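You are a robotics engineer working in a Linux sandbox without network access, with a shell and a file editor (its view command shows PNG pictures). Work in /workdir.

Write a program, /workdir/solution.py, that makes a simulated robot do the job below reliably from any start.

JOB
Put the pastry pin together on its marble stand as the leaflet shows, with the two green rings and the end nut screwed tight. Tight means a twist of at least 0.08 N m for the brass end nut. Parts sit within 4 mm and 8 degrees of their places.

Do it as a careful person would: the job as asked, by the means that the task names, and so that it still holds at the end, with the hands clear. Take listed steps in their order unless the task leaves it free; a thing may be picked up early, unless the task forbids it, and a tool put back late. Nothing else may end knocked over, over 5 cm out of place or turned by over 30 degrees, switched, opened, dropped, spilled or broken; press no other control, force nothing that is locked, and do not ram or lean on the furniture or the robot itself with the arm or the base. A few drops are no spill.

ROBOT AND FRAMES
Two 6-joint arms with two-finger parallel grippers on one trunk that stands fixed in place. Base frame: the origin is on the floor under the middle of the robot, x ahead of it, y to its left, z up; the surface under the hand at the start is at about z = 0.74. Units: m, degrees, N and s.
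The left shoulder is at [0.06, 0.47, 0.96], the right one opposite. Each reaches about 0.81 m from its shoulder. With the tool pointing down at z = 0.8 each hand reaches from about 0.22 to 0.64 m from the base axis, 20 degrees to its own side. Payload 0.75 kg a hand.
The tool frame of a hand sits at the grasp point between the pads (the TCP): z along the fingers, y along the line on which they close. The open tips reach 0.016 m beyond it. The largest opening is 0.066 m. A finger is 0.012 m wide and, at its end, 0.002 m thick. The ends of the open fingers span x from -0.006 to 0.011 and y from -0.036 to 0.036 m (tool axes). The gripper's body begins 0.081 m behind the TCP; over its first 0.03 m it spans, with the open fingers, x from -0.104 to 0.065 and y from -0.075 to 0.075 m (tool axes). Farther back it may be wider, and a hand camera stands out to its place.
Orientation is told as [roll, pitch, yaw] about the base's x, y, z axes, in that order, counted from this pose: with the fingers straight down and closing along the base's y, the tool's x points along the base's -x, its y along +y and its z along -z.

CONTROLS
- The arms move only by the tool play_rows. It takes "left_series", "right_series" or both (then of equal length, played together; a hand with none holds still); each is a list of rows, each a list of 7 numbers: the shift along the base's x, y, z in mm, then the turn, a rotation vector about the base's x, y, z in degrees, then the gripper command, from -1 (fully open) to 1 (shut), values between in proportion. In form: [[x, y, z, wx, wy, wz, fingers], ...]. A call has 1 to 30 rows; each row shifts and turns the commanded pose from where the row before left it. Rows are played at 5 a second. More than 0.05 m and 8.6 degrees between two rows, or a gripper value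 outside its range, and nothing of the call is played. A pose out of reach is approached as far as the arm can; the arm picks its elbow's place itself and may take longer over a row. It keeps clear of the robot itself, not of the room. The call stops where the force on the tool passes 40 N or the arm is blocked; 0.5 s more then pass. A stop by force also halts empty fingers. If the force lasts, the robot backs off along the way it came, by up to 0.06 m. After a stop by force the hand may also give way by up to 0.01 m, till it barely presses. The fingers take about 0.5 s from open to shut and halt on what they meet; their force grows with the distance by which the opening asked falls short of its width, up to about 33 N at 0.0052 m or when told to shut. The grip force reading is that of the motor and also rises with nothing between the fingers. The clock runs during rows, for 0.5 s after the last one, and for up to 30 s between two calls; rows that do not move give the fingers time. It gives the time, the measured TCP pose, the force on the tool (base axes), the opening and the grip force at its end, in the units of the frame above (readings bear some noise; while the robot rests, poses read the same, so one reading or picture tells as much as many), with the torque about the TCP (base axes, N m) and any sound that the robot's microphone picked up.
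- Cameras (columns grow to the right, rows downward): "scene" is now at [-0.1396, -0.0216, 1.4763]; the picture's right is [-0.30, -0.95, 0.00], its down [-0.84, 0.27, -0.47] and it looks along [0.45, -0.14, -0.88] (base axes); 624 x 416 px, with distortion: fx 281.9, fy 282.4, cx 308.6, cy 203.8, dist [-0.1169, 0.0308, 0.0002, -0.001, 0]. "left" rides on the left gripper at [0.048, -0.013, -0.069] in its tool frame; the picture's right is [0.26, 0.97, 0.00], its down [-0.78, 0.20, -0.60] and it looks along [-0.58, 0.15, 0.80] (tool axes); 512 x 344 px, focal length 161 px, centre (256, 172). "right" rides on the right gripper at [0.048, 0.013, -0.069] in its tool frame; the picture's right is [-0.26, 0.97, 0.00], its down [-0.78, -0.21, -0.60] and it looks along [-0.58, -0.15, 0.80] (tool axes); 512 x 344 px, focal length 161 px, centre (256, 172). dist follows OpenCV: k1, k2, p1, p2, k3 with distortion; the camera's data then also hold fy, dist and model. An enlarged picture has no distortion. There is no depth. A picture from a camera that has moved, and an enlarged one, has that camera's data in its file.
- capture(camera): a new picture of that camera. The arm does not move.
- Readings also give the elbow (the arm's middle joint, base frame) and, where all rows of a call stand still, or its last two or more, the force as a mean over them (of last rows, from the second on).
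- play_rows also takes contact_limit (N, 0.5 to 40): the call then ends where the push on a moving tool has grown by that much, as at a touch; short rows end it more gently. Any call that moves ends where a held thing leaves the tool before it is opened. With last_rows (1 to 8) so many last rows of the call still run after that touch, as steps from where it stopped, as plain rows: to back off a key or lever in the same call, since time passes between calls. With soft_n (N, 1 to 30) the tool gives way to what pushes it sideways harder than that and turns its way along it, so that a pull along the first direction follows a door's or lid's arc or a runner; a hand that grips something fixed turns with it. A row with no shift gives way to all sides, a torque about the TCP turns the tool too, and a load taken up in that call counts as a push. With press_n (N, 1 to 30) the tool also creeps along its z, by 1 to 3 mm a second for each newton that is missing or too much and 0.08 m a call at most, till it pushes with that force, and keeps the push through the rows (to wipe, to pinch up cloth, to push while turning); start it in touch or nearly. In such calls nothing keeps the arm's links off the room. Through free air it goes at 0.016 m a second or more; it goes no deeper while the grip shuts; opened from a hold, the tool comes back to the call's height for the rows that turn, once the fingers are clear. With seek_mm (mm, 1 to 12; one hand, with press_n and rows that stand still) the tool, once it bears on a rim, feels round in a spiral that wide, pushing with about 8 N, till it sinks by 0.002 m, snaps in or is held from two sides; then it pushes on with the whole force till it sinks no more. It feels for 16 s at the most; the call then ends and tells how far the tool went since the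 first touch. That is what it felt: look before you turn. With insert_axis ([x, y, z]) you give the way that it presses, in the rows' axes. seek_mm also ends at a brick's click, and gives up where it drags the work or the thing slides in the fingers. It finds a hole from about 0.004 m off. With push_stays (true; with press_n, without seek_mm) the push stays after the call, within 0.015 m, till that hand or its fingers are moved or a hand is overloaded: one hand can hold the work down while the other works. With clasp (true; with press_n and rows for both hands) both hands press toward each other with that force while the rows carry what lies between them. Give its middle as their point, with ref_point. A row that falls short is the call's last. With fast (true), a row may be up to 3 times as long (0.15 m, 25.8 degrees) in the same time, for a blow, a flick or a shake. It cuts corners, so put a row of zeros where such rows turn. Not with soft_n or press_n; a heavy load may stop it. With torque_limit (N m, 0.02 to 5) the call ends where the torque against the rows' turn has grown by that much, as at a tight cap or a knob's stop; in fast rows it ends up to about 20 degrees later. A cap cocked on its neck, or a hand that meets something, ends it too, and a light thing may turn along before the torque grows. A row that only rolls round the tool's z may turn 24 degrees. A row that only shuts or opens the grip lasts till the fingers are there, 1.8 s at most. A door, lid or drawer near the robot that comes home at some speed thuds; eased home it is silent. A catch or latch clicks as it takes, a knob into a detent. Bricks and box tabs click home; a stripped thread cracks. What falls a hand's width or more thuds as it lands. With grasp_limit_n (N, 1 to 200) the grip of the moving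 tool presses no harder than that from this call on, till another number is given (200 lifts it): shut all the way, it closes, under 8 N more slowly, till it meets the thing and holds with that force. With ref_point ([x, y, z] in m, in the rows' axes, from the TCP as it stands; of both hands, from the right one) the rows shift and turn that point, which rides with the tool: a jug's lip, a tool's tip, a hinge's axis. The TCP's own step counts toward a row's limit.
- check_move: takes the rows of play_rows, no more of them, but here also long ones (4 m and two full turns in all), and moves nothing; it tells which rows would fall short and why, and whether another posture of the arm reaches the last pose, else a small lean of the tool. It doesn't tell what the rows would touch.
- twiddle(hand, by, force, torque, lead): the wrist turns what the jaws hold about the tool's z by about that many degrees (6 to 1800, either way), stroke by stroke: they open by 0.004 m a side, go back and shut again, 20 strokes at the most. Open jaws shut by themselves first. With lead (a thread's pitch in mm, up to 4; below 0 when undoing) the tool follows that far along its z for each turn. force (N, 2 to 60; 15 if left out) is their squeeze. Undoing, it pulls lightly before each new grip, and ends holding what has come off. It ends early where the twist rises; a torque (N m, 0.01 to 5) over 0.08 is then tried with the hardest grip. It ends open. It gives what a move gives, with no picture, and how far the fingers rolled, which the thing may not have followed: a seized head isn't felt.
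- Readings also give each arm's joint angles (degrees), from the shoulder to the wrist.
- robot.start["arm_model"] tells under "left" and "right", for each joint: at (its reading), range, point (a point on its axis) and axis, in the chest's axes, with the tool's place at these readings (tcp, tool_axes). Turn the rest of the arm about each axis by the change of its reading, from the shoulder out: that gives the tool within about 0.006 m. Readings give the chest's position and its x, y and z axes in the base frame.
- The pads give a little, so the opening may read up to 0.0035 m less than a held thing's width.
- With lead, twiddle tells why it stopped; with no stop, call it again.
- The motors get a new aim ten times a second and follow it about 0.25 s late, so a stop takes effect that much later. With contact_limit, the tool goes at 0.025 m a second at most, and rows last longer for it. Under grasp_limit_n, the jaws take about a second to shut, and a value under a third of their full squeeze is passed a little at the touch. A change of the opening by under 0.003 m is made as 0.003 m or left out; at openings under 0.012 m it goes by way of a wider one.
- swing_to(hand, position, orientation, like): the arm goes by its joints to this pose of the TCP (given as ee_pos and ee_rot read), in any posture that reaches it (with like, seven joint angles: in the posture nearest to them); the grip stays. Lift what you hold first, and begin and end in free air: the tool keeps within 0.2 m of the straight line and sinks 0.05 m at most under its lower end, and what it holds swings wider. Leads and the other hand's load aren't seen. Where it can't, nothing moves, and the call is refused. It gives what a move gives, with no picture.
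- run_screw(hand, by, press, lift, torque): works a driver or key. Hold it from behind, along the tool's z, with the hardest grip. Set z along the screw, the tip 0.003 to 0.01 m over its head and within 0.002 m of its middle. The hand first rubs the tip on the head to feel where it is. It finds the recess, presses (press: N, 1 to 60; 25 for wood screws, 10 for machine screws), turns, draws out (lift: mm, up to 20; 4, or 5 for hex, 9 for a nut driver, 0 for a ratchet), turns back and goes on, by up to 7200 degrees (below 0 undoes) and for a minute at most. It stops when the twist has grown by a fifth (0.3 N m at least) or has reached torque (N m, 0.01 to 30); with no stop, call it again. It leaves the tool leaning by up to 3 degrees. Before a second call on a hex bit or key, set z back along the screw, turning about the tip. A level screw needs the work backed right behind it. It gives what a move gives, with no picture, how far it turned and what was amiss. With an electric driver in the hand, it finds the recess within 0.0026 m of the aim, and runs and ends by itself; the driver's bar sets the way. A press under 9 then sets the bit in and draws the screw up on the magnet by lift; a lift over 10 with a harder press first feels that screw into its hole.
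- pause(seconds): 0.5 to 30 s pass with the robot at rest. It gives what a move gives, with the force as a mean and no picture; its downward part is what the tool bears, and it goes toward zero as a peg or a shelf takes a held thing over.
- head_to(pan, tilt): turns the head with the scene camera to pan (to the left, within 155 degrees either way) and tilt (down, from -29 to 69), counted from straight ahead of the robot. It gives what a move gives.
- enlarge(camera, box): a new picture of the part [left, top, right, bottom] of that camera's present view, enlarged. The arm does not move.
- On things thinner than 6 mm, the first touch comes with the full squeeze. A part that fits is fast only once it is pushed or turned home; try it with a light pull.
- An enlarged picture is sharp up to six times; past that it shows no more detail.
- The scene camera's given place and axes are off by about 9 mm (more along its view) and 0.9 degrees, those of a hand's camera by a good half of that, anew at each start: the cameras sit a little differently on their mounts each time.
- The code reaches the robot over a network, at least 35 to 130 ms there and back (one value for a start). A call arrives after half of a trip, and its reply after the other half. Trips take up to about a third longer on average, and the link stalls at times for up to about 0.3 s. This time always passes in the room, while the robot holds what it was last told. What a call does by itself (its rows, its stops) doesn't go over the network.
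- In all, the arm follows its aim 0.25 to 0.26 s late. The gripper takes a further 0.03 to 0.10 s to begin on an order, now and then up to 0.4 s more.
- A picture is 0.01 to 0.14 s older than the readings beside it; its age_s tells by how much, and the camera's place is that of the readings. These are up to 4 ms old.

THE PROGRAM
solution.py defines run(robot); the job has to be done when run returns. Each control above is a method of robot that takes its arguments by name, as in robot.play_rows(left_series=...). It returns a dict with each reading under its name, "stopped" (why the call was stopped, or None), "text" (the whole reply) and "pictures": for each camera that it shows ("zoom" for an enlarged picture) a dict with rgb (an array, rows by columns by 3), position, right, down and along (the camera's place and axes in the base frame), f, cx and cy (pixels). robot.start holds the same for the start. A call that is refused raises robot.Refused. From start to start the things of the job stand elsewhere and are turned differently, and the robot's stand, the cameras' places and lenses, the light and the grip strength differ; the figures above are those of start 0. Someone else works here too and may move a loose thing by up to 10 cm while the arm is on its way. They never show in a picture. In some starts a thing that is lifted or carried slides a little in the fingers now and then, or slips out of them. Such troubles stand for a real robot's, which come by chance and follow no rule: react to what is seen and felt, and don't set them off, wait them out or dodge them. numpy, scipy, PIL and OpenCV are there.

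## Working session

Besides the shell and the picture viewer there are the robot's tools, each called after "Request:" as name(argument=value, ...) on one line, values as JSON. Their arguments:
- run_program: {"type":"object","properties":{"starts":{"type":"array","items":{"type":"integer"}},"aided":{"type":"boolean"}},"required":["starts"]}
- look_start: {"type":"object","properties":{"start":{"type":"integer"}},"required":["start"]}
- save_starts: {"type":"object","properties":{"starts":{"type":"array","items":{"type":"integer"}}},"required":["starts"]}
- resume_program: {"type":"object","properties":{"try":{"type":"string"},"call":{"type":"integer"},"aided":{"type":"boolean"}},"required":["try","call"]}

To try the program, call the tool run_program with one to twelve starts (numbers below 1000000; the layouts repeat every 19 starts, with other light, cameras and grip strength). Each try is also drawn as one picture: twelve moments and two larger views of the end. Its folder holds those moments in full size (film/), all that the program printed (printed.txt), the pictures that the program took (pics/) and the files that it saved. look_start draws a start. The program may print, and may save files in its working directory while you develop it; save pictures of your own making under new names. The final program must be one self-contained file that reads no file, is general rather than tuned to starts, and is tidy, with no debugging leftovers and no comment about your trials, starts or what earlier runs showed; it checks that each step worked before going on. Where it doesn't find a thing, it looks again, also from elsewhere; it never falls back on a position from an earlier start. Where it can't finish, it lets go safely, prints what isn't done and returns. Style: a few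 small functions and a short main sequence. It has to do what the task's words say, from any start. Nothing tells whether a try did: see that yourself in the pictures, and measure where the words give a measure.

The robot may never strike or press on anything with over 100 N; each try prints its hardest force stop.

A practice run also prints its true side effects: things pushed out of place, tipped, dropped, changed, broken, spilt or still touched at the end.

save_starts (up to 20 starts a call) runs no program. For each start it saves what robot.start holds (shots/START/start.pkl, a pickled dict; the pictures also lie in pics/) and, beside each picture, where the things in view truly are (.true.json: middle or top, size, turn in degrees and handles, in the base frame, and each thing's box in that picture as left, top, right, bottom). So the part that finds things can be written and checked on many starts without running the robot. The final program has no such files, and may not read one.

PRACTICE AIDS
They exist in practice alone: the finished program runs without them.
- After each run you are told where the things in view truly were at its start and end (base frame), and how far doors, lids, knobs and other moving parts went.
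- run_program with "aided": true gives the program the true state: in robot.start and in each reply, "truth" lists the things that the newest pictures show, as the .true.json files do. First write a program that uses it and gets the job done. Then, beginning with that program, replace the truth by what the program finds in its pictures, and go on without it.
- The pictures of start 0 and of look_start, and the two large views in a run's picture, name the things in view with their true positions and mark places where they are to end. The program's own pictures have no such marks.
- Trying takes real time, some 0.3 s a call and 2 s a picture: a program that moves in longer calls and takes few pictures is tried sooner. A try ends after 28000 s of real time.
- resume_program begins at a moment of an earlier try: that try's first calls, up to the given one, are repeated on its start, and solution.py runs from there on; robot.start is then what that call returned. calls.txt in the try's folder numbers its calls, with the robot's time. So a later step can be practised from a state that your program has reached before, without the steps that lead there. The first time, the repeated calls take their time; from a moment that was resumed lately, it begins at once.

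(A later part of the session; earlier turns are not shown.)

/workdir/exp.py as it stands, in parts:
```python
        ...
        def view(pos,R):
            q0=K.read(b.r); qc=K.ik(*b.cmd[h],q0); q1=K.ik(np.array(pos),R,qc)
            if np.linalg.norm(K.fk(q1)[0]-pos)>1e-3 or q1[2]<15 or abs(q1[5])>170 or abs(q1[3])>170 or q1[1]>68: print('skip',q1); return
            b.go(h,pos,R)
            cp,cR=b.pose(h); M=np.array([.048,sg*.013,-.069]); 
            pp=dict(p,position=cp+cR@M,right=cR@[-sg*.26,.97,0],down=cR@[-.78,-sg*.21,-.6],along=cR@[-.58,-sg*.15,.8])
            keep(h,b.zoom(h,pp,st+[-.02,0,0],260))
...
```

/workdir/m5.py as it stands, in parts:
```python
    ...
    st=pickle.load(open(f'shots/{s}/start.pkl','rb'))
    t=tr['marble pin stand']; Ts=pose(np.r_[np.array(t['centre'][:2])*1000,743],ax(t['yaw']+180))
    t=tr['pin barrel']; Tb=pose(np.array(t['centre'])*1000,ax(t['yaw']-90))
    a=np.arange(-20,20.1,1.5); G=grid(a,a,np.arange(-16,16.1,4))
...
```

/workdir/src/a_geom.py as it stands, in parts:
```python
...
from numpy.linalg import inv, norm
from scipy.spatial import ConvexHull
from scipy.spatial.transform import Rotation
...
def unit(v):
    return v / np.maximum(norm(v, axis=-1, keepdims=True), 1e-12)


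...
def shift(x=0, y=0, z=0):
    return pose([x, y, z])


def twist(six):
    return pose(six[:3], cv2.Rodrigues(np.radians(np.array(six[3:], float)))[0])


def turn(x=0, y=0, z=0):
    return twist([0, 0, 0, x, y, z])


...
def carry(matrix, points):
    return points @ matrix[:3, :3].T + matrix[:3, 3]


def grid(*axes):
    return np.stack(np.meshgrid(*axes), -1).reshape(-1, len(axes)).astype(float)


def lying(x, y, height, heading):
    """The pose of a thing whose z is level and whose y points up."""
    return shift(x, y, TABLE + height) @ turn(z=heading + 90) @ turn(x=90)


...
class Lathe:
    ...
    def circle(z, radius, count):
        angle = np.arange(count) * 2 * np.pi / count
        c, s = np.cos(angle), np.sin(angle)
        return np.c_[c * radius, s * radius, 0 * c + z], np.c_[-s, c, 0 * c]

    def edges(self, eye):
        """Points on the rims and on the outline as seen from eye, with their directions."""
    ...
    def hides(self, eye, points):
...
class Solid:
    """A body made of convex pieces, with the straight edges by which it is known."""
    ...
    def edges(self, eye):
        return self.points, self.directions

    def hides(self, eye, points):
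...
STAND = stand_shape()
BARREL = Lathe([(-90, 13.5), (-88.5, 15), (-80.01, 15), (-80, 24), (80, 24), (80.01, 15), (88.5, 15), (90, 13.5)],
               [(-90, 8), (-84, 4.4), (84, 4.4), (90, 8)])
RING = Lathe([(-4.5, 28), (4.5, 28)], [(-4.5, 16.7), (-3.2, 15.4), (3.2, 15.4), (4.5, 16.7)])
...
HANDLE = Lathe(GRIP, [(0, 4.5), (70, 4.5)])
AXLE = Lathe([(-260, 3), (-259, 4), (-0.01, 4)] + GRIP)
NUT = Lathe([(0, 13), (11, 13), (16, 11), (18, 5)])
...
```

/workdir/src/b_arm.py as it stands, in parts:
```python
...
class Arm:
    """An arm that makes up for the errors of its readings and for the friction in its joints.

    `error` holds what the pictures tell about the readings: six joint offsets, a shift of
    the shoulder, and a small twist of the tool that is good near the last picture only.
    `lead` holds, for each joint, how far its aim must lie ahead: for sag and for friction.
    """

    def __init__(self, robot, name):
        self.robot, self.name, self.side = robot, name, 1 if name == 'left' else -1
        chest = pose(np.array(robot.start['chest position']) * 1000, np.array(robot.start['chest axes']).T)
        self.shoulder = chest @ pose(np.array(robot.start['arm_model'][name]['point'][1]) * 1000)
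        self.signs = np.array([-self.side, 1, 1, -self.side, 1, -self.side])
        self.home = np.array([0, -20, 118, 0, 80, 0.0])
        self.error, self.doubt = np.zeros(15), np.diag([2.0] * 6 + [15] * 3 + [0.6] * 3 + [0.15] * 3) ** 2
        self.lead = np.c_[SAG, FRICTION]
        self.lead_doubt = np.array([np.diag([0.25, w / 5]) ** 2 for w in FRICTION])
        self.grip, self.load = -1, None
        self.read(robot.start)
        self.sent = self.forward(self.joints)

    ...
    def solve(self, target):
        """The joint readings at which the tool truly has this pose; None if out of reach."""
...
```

View /workdir/v/a.png

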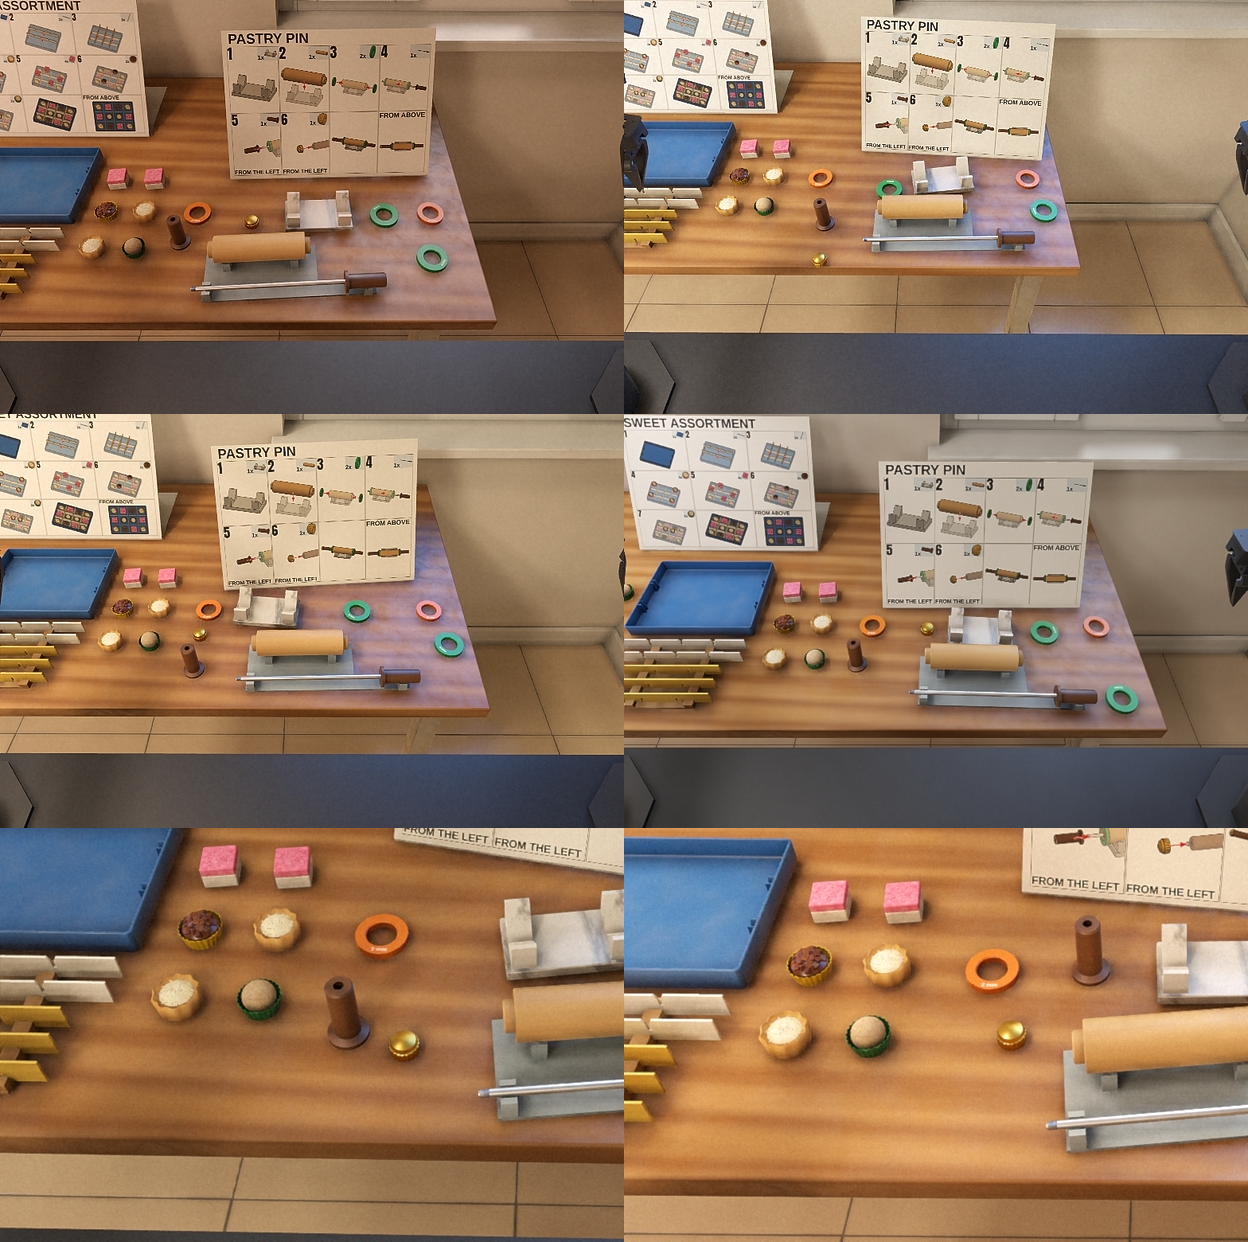

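```bash
cd /workdir/src
cat > c_vis.py <<'E'


# ---------------------------------------------------------------- seeing

class Thing:
    """A shape that stands in the room or rides on another thing or on an arm."""

    def __init__(self, name, shape=None, place=np.eye(4), on=None):
        self.name, self.shape, self.local, self.on, self.error = name, shape, place, on, np.zeros(6)

    @property
    def pose(self):
        return (self.on.pose @ self.local if self.on else self.local) @ twist(self.error)

    def put(self, place, on=None):
        self.local, self.on, self.error = inv(on.pose) @ place if on else place, on, np.zeros(6)


class View:
    """A picture without distortion, and the camera that took it."""

    def __init__(self, camera, picture, screens=()):
        self.camera, self.screens, self.rgb, self.focal = camera, list(screens), picture['rgb'], picture['f']
        self.centre = np.array([picture['cx'], picture['cy']]) - 0.5
        self.size = np.array(self.rgb.shape[1::-1])
        self.image = cv2.GaussianBlur(np.sqrt(self.rgb.astype(np.float32) + 4) * 16, (0, 0), 0.8)
        self.maps = None

    def pixels(self, points):
        return points[..., :2] / np.maximum(points[..., 2:], 1) * self.focal + self.centre

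    def project(self, points):
        return self.pixels(carry(inv(self.camera.pose), points))

    def outline(self, thing, others, border=-4):
        """The thing's edge points that nothing hides, in its own frame, and their normals in the picture."""
        eye, place = self.camera.pose[:3, 3], thing.pose
        points, directions = thing.shape.edges(carry(inv(place), eye))
        world = carry(place, points)
        pixels = self.project(world)
        along = unit(self.project(carry(place, points + directions * 0.1)) - pixels)
        seen = (pixels > -border).all(1) & (pixels < self.size + border).all(1)
        for other in {thing, *others, *self.screens}:
            back = inv(other.pose)
            seen[seen] = ~other.shape.hides(carry(back, eye), carry(back, world[seen]))
        return points[seen], along[seen, ::-1] * [-1, 1]

    def match(self, pixels, normals, span):
        """How far along each normal the nearest clear edge lies, and how clear it is."""
        steps = np.arange(-span - 1, span + 1.5, 0.5)
        colours = 0
        for aside in (-1.5, 0, 1.5):
            spots = (pixels + aside * normals[:, ::-1] * [1, -1])[:, None] + steps[:, None] * normals[:, None]
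            colours += cv2.remap(self.image, np.float32(spots), None, cv2.INTER_LINEAR, None, cv2.BORDER_REPLICATE)
        slope = norm(colours[:, 4:] - colours[:, :-4], axis=2) / 6
        before, here, after, steps = slope[:, :-2], slope[:, 1:-1], slope[:, 2:], steps[3:-3]
        merit = (here >= after) * (here > before) * np.sqrt(here) * np.exp(-2 * (steps / span) ** 2)
        best = np.arange(len(pixels)), merit.argmax(1)
        a, b, c = before[best], here[best], after[best]
        return steps[best[1]] + 0.25 * ((a - c) / (a - 2 * b + c - 1e-6)).clip(-1, 1), (merit[best] > 0) * b * b / (b * b + 9)

    def scores(self, things, shifts):
        """How well the picture's edges suit the things at each of many shifts."""
        if self.maps is None:
            across, down = [cv2.Sobel(self.image, cv2.CV_32F, *d, scale=1 / 8) for d in ((1, 0), (0, 1))]
            self.maps = []
            for c, s in np.float32([(np.cos(a), np.sin(a)) for a in np.arange(12) * np.pi / 12]):
                edge = (norm(across * c + down * s, axis=2) - 1.5 * norm(down * c - across * s, axis=2)).clip(0)
                edge = cv2.GaussianBlur(cv2.dilate(edge / (edge + 4), np.ones((5, 5))), (0, 0), 1.7)
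                self.maps.append(np.pad(edge, 1, constant_values=0.2))
        back = inv(self.camera.pose)
        shifts = np.float32(shifts @ back[:3, :3].T).T
        marks = []
        for thing in things:
            points, normals = self.outline(thing, things, border=200)
            marks += zip(carry(back @ thing.pose, points), np.arctan2(normals[:, 1], normals[:, 0]))
        marks, total = marks[::len(marks) // 130 + 1], np.zeros(shifts.shape[1])
        for point, angle in marks:
            moved = shifts + np.float32(point)[:, None]
            spots = moved[:2] * (self.focal / moved[2].clip(1)) + np.float32(self.centre[:, None] + 1.5)
            column, row = spots.astype(int).clip(0, self.size[:, None] + 1)
            total += self.maps[round(angle * 12 / np.pi) % 12][row, column]
        return total / max(len(marks), 1)


def spread(*sigmas):
    return np.diag(np.array(sigmas, float) ** 2)


def fit(view, things, free, guess=None, spans=(9, 6, 4, 2.5, 2)):
    """Adjust the errors of `free` ({owner: covariance}) until the things' edges lie on the picture's.

    `guess` moves all the things roughly to where they are seen. Returns the share of each
    thing's edges that is found in the picture, and the covariance that is left.
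    """
    start = np.concatenate([owner.error for owner in free])
    values, vectors = np.linalg.eigh(block_diag(*free.values()))
    basis = vectors[:, values > 1e-9] * np.sqrt(values[values > 1e-9])
    ends = np.cumsum([len(owner.error) for owner in free])

    def pixels(x, outlines, move=np.eye(4)):
        for owner, error in zip(free, np.split(start + basis @ x, ends)):
            owner.error = error
        return view.project(np.vstack([carry(move @ t.pose, o[0]) for t, o in zip(things, outlines)]))

    x = np.zeros(basis.shape[1])
    for k, span in enumerate(spans if guess is None else (50, *spans)):
        outlines = [view.outline(thing, things) for thing in things]
        now, normals = pixels(x, outlines), np.vstack([o[1] for o in outlines])
        if len(now) < 15:
            return np.zeros(len(things)), None
        if k == 0 and guess is not None:
            miss, weight = ((pixels(x, outlines, guess) - now) * normals).sum(1), np.ones(len(now))
        else:
            miss, weight = view.match(now, normals, span)
        slope = np.array([((pixels(x + d, outlines) - now) * normals).sum(1) for d in np.eye(len(x)) * 1e-3]).T * 1e3
        step = 0 * x
        for softness in (2, 4, 4, 4):
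            weighted = slope.T * weight / (1 + ((miss - slope @ step) * softness / span) ** 2) / 4
            information = weighted @ slope + np.eye(len(x))
            step = np.linalg.solve(information, weighted @ miss - x)
        x = x + step
        pixels(x, outlines)
    found = np.split(weight * (abs(miss) < 1.1), np.cumsum([len(o[0]) for o in outlines])[:-1])
    return np.array([f.sum() / max(len(f), 30) for f in found]), basis @ inv(information) @ basis.T


def enlarged(robot, name, lens, points, most):
    """An enlarged picture of the points (given in the camera's frame); lens is a plain picture."""
    size = np.array(lens['rgb'].shape[1::-1])
    flat = points[:, :2] / points[:, 2:].clip(10)
    flat = flat * (1 + lens.get('dist', [0])[0] * (flat ** 2).sum(1, keepdims=True).clip(0, 1))
    spots = (flat * lens['f'] + [lens['cx'], lens['cy']]).clip(0, size)
    half = size / 2 * np.clip(max(np.ptp(spots, axis=0) / size), 1 / most, 1)
    middle = ((spots.max(0) + spots.min(0)) / 2).clip(half, size - half)
    box = [int(edge) for edge in np.r_[middle - half, middle + half]]
    return robot.enlarge(camera=name, box=box)['pictures']['zoom']


def joined(pictures):
    """One wide picture out of several enlarged ones of the same view."""
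    focal = pictures[0]['f']
    corners = np.vstack([(np.array([(0, 0), p['rgb'].shape[1::-1]]) - [p['cx'], p['cy']]) * focal / p['f'] for p in pictures])
    centre, size = -corners.min(0), np.ptp(corners, axis=0).astype(int)
    rgb = np.zeros((size[1], size[0], 3), np.uint8)
    for border in (cv2.BORDER_REPLICATE, cv2.BORDER_TRANSPARENT):
        for p in pictures:
            scale = focal / p['f']
            warp = np.c_[np.eye(2) * scale, centre - 0.5 - scale * (np.array([p['cx'], p['cy']]) - 0.5)]
            cv2.warpAffine(p['rgb'], warp, tuple(size.tolist()), rgb, borderMode=border)
    return {'rgb': rgb, 'f': focal, 'cx': centre[0], 'cy': centre[1]}
E
sed -i 's/^from scipy.spatial import ConvexHull/from scipy.linalg import block_diag\nfrom scipy.spatial import ConvexHull/' a_geom.py
cat > dbg_draw.py <<'E'

np.set_printoptions(precision=2,suppress=True,linewidth=220)
def draw(view,things,k=1):
    im=cv2.resize(view.rgb,None,fx=k,fy=k,interpolation=cv2.INTER_CUBIC)
    for t in things:
        for p in view.project(carry(t.pose,view.outline(t,things)[0])):
            cv2.circle(im,tuple(int(a) for a in ((p+.5)*k-.5)*16),int(10),(255,0,255),-1,cv2.LINE_AA,4)
    return im
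def sheet(name,ims,cols=2):
    h=max(i.shape[0] for i in ims); w=max(i.shape[1] for i in ims); rows=-(-len(ims)//cols)
    W=np.zeros((h*rows,w*cols,3),np.uint8)
    for k,i in enumerate(ims): W[h*(k//cols):,w*(k%cols):][:i.shape[0],:i.shape[1]]=i
    cv2.imwrite(name,W[...,::-1])
E
cat a_geom.py b_arm.py c_vis.py dbg_draw.py > ../lib.py; cd ..
cat > t1.py <<'E'
from lib import *
import pickle,glob,time
from scipy.optimize import least_squares
def load(f):
    pics,truth,start=pickle.load(open(f,'rb')); p=pics[0]
    cam=Thing('scene',place=pose(np.array(p['position'])*1000,Rotation.from_matrix(np.c_[p['right'],p['down'],p['along']]).as_matrix()))
    T={}
    for t in start['truth']: T.setdefault(t['name'],[]).append(t)
    return pics,cam,T
if __name__=='__main__':
  ims=[]
  for f in sorted(glob.glob('runs/013*/survey.pkl')):
    pics,cam,T=load(f); v=View(cam,joined(pics[2:]))
    region=grid(np.arange(-190,191,3),np.arange(-390,391,3),[0]); t0=time.time(); allt=[]
    for name,shape,places,sig in(('marble pin stand',STAND,[lying(450,0,0,h) for h in range(69,112,3)],(9,0,9,0,3,0)),('pin barrel',BARREL,[lying(450,0,41,h) for h in range(69,112,3)],(9,0,9,0,3,0)),
        ('handled axle',AXLE,[lying(450,0,26,h-180)@shift(z=95) for h in range(69,112,3)],(9,0,9,0,3,0)),('green gauge ring',RING,[shift(450,0,744.5)],(9,9,0,0,0,0)),('loose pin handle',HANDLE,[shift(450,0,740)],(9,9,0,0,0,0)),('brass end nut',NUT,[shift(450,0,740)],(9,9,0,0,0,0))):
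        th=Thing(name,shape); S=[]
        for P in places: th.put(P); S.append(v.scores([th],region))
        S=np.array(S); out=[]
        for k in range(4):
            i,j=np.unravel_index(S.argmax(),S.shape); sc=S[i,j]; th=Thing(name,shape,pose(region[j])@places[i]); q,_=fit(v,[th],{th:spread(*sig)})
            S[:,norm(region-region[j],axis=1)<25]=0
            c=th.pose@shift(z=-95 if shape is AXLE else 0)
            e=min(norm(np.array(t['centre'][:2])*1000-c[:2,3]) for t in T[name])
            out.append(f'{sc:.2f}/{q[0]:.2f}'+(f'*{e:2.0f}' if e<30 else '   '))
            if e<30: allt.append(th)
        print(f[9:16],name[-6:],*out,end=' |' if shape in(STAND,BARREL,RING,HANDLE) else '\n')
    ims.append(draw(v,allt))
  print(time.time()-t0); sheet('v/a.png',ims[:3],1)
E
python3 t1.py
```

```text
start12  stand 0.76/0.60*16 0.52/0.38    0.51/0.31    0.51/0.33    |start12 barrel 0.67/0.48*19 0.59/0.40    0.56/0.37    0.52/0.33    |start12 d axle 0.76/0.77*11 0.54/0.35    0.54/0.38    0.53/0.43   
start12 e ring 0.84/0.89*12 0.82/0.64    0.80/0.58    0.80/0.79* 7 |start12 handle 0.75/0.80*24 0.61/0.44    0.61/0.36    0.60/0.45    |start12 nd nut 0.76/0.72*17 0.67/0.64    0.67/0.59    0.67/0.47   
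start13  stand 0.80/0.78*14 0.52/0.48    0.51/0.38*24 0.51/0.39    |start13 barrel 0.77/0.61*14 0.54/0.37    0.54/0.43    0.53/0.32*19 |start13 d axle 0.79/0.80*13 0.56/0.46    0.54/0.36    0.53/0.35   
start13 e ring 0.83/0.44    0.82/0.81*12 0.79/0.49    0.76/0.69*15 |start13 handle 0.77/0.78*17 0.60/0.47    0.55/0.39    0.55/0.41    |start13 nd nut 0.70/0.77*17 0.70/0.44    0.70/0.56    0.65/0.39   
start17  stand 0.79/0.85*11 0.59/0.44    0.54/0.40    0.54/0.45    |start17 barrel 0.75/0.72* 8 0.62/0.44    0.59/0.34    0.58/0.42    |start17 d axle 0.78/0.85* 6 0.58/0.42    0.58/0.38    0.56/0.38   
start17 e ring 0.84/0.90*10 0.83/0.49    0.81/0.86* 7 0.81/0.49    |start17 handle 0.76/0.83*10 0.71/0.55    0.65/0.47    0.63/0.38    |start17 nd nut 0.75/0.54    0.73/0.60    0.73/0.59* 2 0.73/0.54   
start2/  stand 0.75/0.78*22 0.52/0.45    0.51/0.40    0.49/0.38*18 |start2/ barrel 0.73/0.83*20 0.57/0.40    0.56/0.55    0.54/0.22    |start2/ d axle 0.74/0.85*20 0.61/0.38    0.57/0.41    0.55/0.38   
start2/ e ring 0.83/0.84*21 0.80/0.47    0.80/0.43    0.80/0.81*20 |start2/ handle 0.77/0.82*22 0.67/0.48    0.57/0.37    0.57/0.43    |start2/ nd nut 0.78/0.69    0.76/0.73*21 0.70/0.40    0.67/0.51   
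start3/  stand 0.76/0.60*24 0.53/0.41* 6 0.50/0.37    0.50/0.34    |start3/ barrel 0.69/0.75*20 0.56/0.49    0.54/0.30    0.52/0.31    |start3/ d axle 0.70/0.82*18 0.57/0.53    0.55/0.37    0.51/0.34   
start3/ e ring 0.82/0.50    0.82/0.89*21 0.80/0.53    0.79/0.90*17 |start3/ handle 0.75/0.82*25 0.59/0.42    0.53/0.49    0.53/0.39    |start3/ nd nut 0.74/0.49*24 0.72/0.60    0.68/0.38    0.64/0.49   
start6/  stand 0.78/0.83*21 0.54/0.43    0.52/0.35    0.52/0.35    |start6/ barrel 0.76/0.87*20 0.56/0.33    0.55/0.42    0.54/0.34    |start6/ d axle 0.77/0.88*19 0.58/0.36    0.56/0.47    0.55/0.55   
start6/ e ring 0.82/0.82*23 0.80/0.46    0.79/0.81*22 0.78/0.42    |start6/ handle 0.74/0.75*19 0.61/0.48    0.60/0.42    0.59/0.44    |start6/ nd nut 0.75/0.51*17 0.74/0.68    0.68/0.53    0.67/0.34   
start8/  stand 0.74/0.78*10 0.52/0.30    0.52/0.30    0.51/0.35    |start8/ barrel 0.77/0.76*10 0.62/0.40    0.56/0.38    0.54/0.39    |start8/ d axle 0.78/0.84*10 0.57/0.38    0.55/0.40    0.54/0.30   
start8/ e ring 0.82/0.44    0.82/0.82*11 0.81/0.84* 8 0.79/0.44    |start8/ handle 0.73/0.81*11 0.61/0.42    0.61/0.39    0.61/0.47    |start8/ nd nut 0.77/0.71    0.73/0.75*11 0.69/0.44    0.69/0.57   
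6.378550052642822
```

View /workdir/v/a.png

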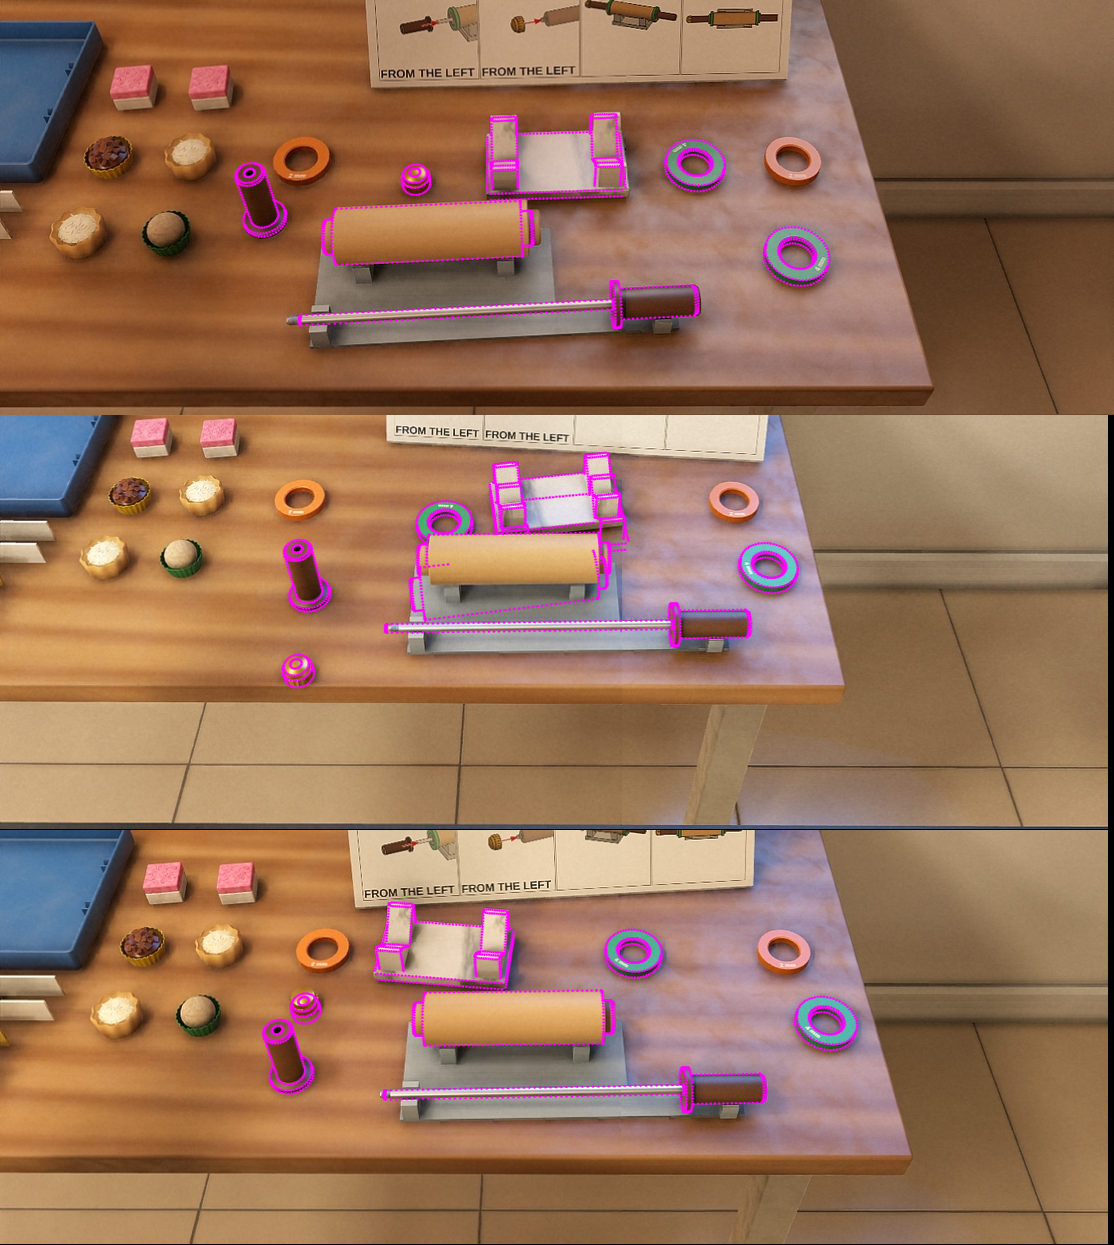

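```bash
cd /workdir; cat > t2.py <<'E'
from t1 import *
ims=[]
for f in sorted(glob.glob('runs/013*/survey.pkl')):
    pics,cam,T=load(f); v=View(cam,joined(pics[2:]))
    c=lambda n,i=0:np.array(T[n][i]['centre'])*1000
    st=Thing('s',STAND,lying(*c('marble pin stand')[:2],0,T['marble pin stand'][0]['yaw']%180))
    ba=Thing('b',BARREL,lying(*c('pin barrel')[:2],41,(T['pin barrel'][0]['yaw']-90)%180))
    ax=Thing('a',AXLE,lying(*c('handled axle')[:2],26,T['handled axle'][0]['yaw']-180)@shift(z=95))
    ha=Thing('h',HANDLE,shift(*c('loose pin handle')[:2],740)); rg=[Thing('r',RING,shift(*c('green gauge ring',i)[:2],744.5)) for i in(0,1)]
    nu=Thing('n',NUT,shift(*c('brass end nut')[:2],740))
    th=[st,ba,ax,ha,*rg,nu]; sh=grid(np.arange(-30,31,2),np.arange(-30,31,2),[-15,0,15]); b=sh[v.scores(th,sh).argmax()]
    q,_=fit(v,th,{cam:spread(9,9,15,1,1,1),**{t:spread(.4,.3,.4,0,.3,0) for t in th[:3]}},pose(b)); 
    img=np.log(cv2.GaussianBlur(v.rgb,(0,0),1).astype(float)+6); ch=np.dstack([img[...,1]-img[...,0],img[...,2]-img[...,1],img[...,1]]); med=np.median(ch[100:330,100:800].reshape(-1,3),0)
    print(f[9:16],cam.error,q,med)
    for t in(nu,ha,rg[0]):
        m=np.zeros(v.rgb.shape[:2],np.uint8); cv2.fillConvexPoly(m,cv2.convexHull(v.project(carry(t.pose,t.shape.corners)).astype(np.int32)),1)
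        print('   ',t.name,np.percentile(ch[m>0]-med,[25,50,75],axis=0).T.ravel(),end='')
    print()
    d=ch-med; ims.append(np.dstack([(d[...,0]>.12)&(d[...,1]<-.2),d[...,0]>.6,d[...,2]<-.6]).astype(np.uint8)[:,:900]*200)
    # leaflet
    v2=View(cam,pics[1]); L=T['pastry pin leaflet'][0]; best=[]
    for lean in range(16,42,2):
      for hgt in(259,262,265):
        top=np.array([hgt*np.tan(np.radians(lean)),hgt,0]); z=np.array([0,0,210.]); lo=np.array([0,2,0.])
        s=Solid([grid([0,1],[0,1],[0,1])],[(lo-z,lo+z),(top-z,top+z),(lo-z,top-z),(lo+z,top+z)])
        t=Thing('l',s,lying(*c('pastry pin leaflet')[:2],0,L['yaw']+180)@turn(y=0)); P=t.pose; sg=np.sign(P[0,0])
        if sg<0: t.put(P@turn(y=180))
        t.put(t.pose@shift(x=-96)); q,_=fit(v2,[t],{t:spread(5,0,2,0,.5,0)}); best.append((q[0].round(2),lean,hgt,t.error[0].round(1),sg))
    print('   leaf',[float(x) for x in max(best)])
sheet('v/a.png',[cv2.resize(i,None,fx=.66,fy=.66) for i in ims[:6]],2)
E
python3 t2.py
```

```text
start12 [ 4.83  9.5  26.88 -0.07  0.42 -0.08] [0.87 0.84 0.39 0.81 0.87 0.88 0.62] [-0.38 -0.41  4.62]
    n [-0.2  -0.09  0.04 -0.76 -0.57 -0.34 -0.44 -0.1   0.18]    h [-0.31 -0.21 -0.13 -0.31 -0.15  0.01 -1.16 -0.77 -0.42]    r [ 0.48  0.69  0.78  0.    0.13  0.19 -0.19  0.31  0.44]
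   leaf [0.9700000286102295, 30.0, 265.0, -0.1, -1.0]
start13 [ -5.95   2.22 -18.58  -0.29  -0.18  -0.31] [0.82 0.86 0.38 0.8  0.83 0.86 0.7 ] [-0.27 -0.34  4.93]
    n [-0.11 -0.03  0.05 -0.69 -0.54 -0.28 -0.21 -0.02  0.14]    h [-0.28 -0.16 -0.09 -0.26 -0.08  0.08 -1.06 -0.69 -0.34]    r [ 0.1   0.61  1.02 -0.13 -0.04  0.05 -0.21  0.23  0.28]
   leaf [0.9700000286102295, 30.0, 265.0, -1.0, -1.0]
start17 [ 2.31  0.03  7.89 -0.48 -0.03 -0.18] [0.87 0.81 0.4  0.82 0.87 0.85 0.69] [-0.33 -0.33  4.87]
    n [-0.23 -0.07  0.06 -0.88 -0.6  -0.35 -0.45 -0.1   0.14]    h [-0.25 -0.14 -0.08 -0.32 -0.13  0.01 -0.88 -0.6  -0.33]    r [ 0.54  0.96  1.06  0.01  0.12  0.2  -0.16  0.23  0.34]
   leaf [0.9599999785423279, 30.0, 265.0, -0.8, -1.0]
start2/ [ 6.84  4.82 -6.41 -0.43  0.45 -0.24] [0.89 0.84 0.34 0.82 0.83 0.81 0.64] [-0.3  -0.37  4.84]
    n [-0.08 -0.    0.08 -0.61 -0.45 -0.29 -0.24 -0.08  0.13]    h [-0.23 -0.11 -0.06 -0.17 -0.04  0.08 -0.94 -0.65 -0.35]    r [ 0.49  0.84  0.91  0.05  0.14  0.2  -0.33  0.19  0.3 ]
   leaf [0.9800000190734863, 30.0, 262.0, 1.7, -1.0]
start3/ [-3.02  9.57  5.54 -0.53 -0.1  -0.83] [0.82 0.81 0.38 0.79 0.83 0.83 0.72] [-0.36 -0.45  4.72]
    n [-0.05  0.02  0.13 -0.61 -0.46 -0.23 -0.15  0.05  0.29]    h [-0.19 -0.09 -0.03 -0.15 -0.01  0.12 -0.77 -0.5  -0.29]    r [ 0.58  0.9   0.96  0.13  0.25  0.33 -0.19  0.27  0.38]
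   leaf [0.9900000095367432, 30.0, 265.0, -1.4, -1.0]
start6/ [ 3.21 -1.8   9.5   0.73  0.2  -0.51] [0.84 0.88 0.34 0.77 0.83 0.83 0.69] [-0.33 -0.43  4.97]
    n [-0.15 -0.03  0.09 -0.64 -0.47 -0.24 -0.29 -0.08  0.17]    h [-0.27 -0.15 -0.05 -0.2  -0.04  0.14 -0.78 -0.6  -0.36]    r [ 0.47  0.79  0.86  0.05  0.17  0.24 -0.22  0.16  0.28]
   leaf [0.9700000286102295, 30.0, 265.0, -0.8, -1.0]
start8/ [-6.71  4.42 -7.42  0.21 -0.22 -0.17] [0.79 0.85 0.38 0.8  0.83 0.84 0.75] [-0.33 -0.38  4.68]
    n [-0.18 -0.03  0.03 -0.77 -0.65 -0.45 -0.54 -0.1   0.09]    h [-0.22 -0.11 -0.06 -0.19 -0.06  0.07 -0.92 -0.6  -0.34]    r [ 0.5   0.98  1.1  -0.2  -0.16 -0.11 -0.16  0.27  0.36]
   leaf [0.9800000190734863, 30.0, 265.0, -1.5, -1.0]
```

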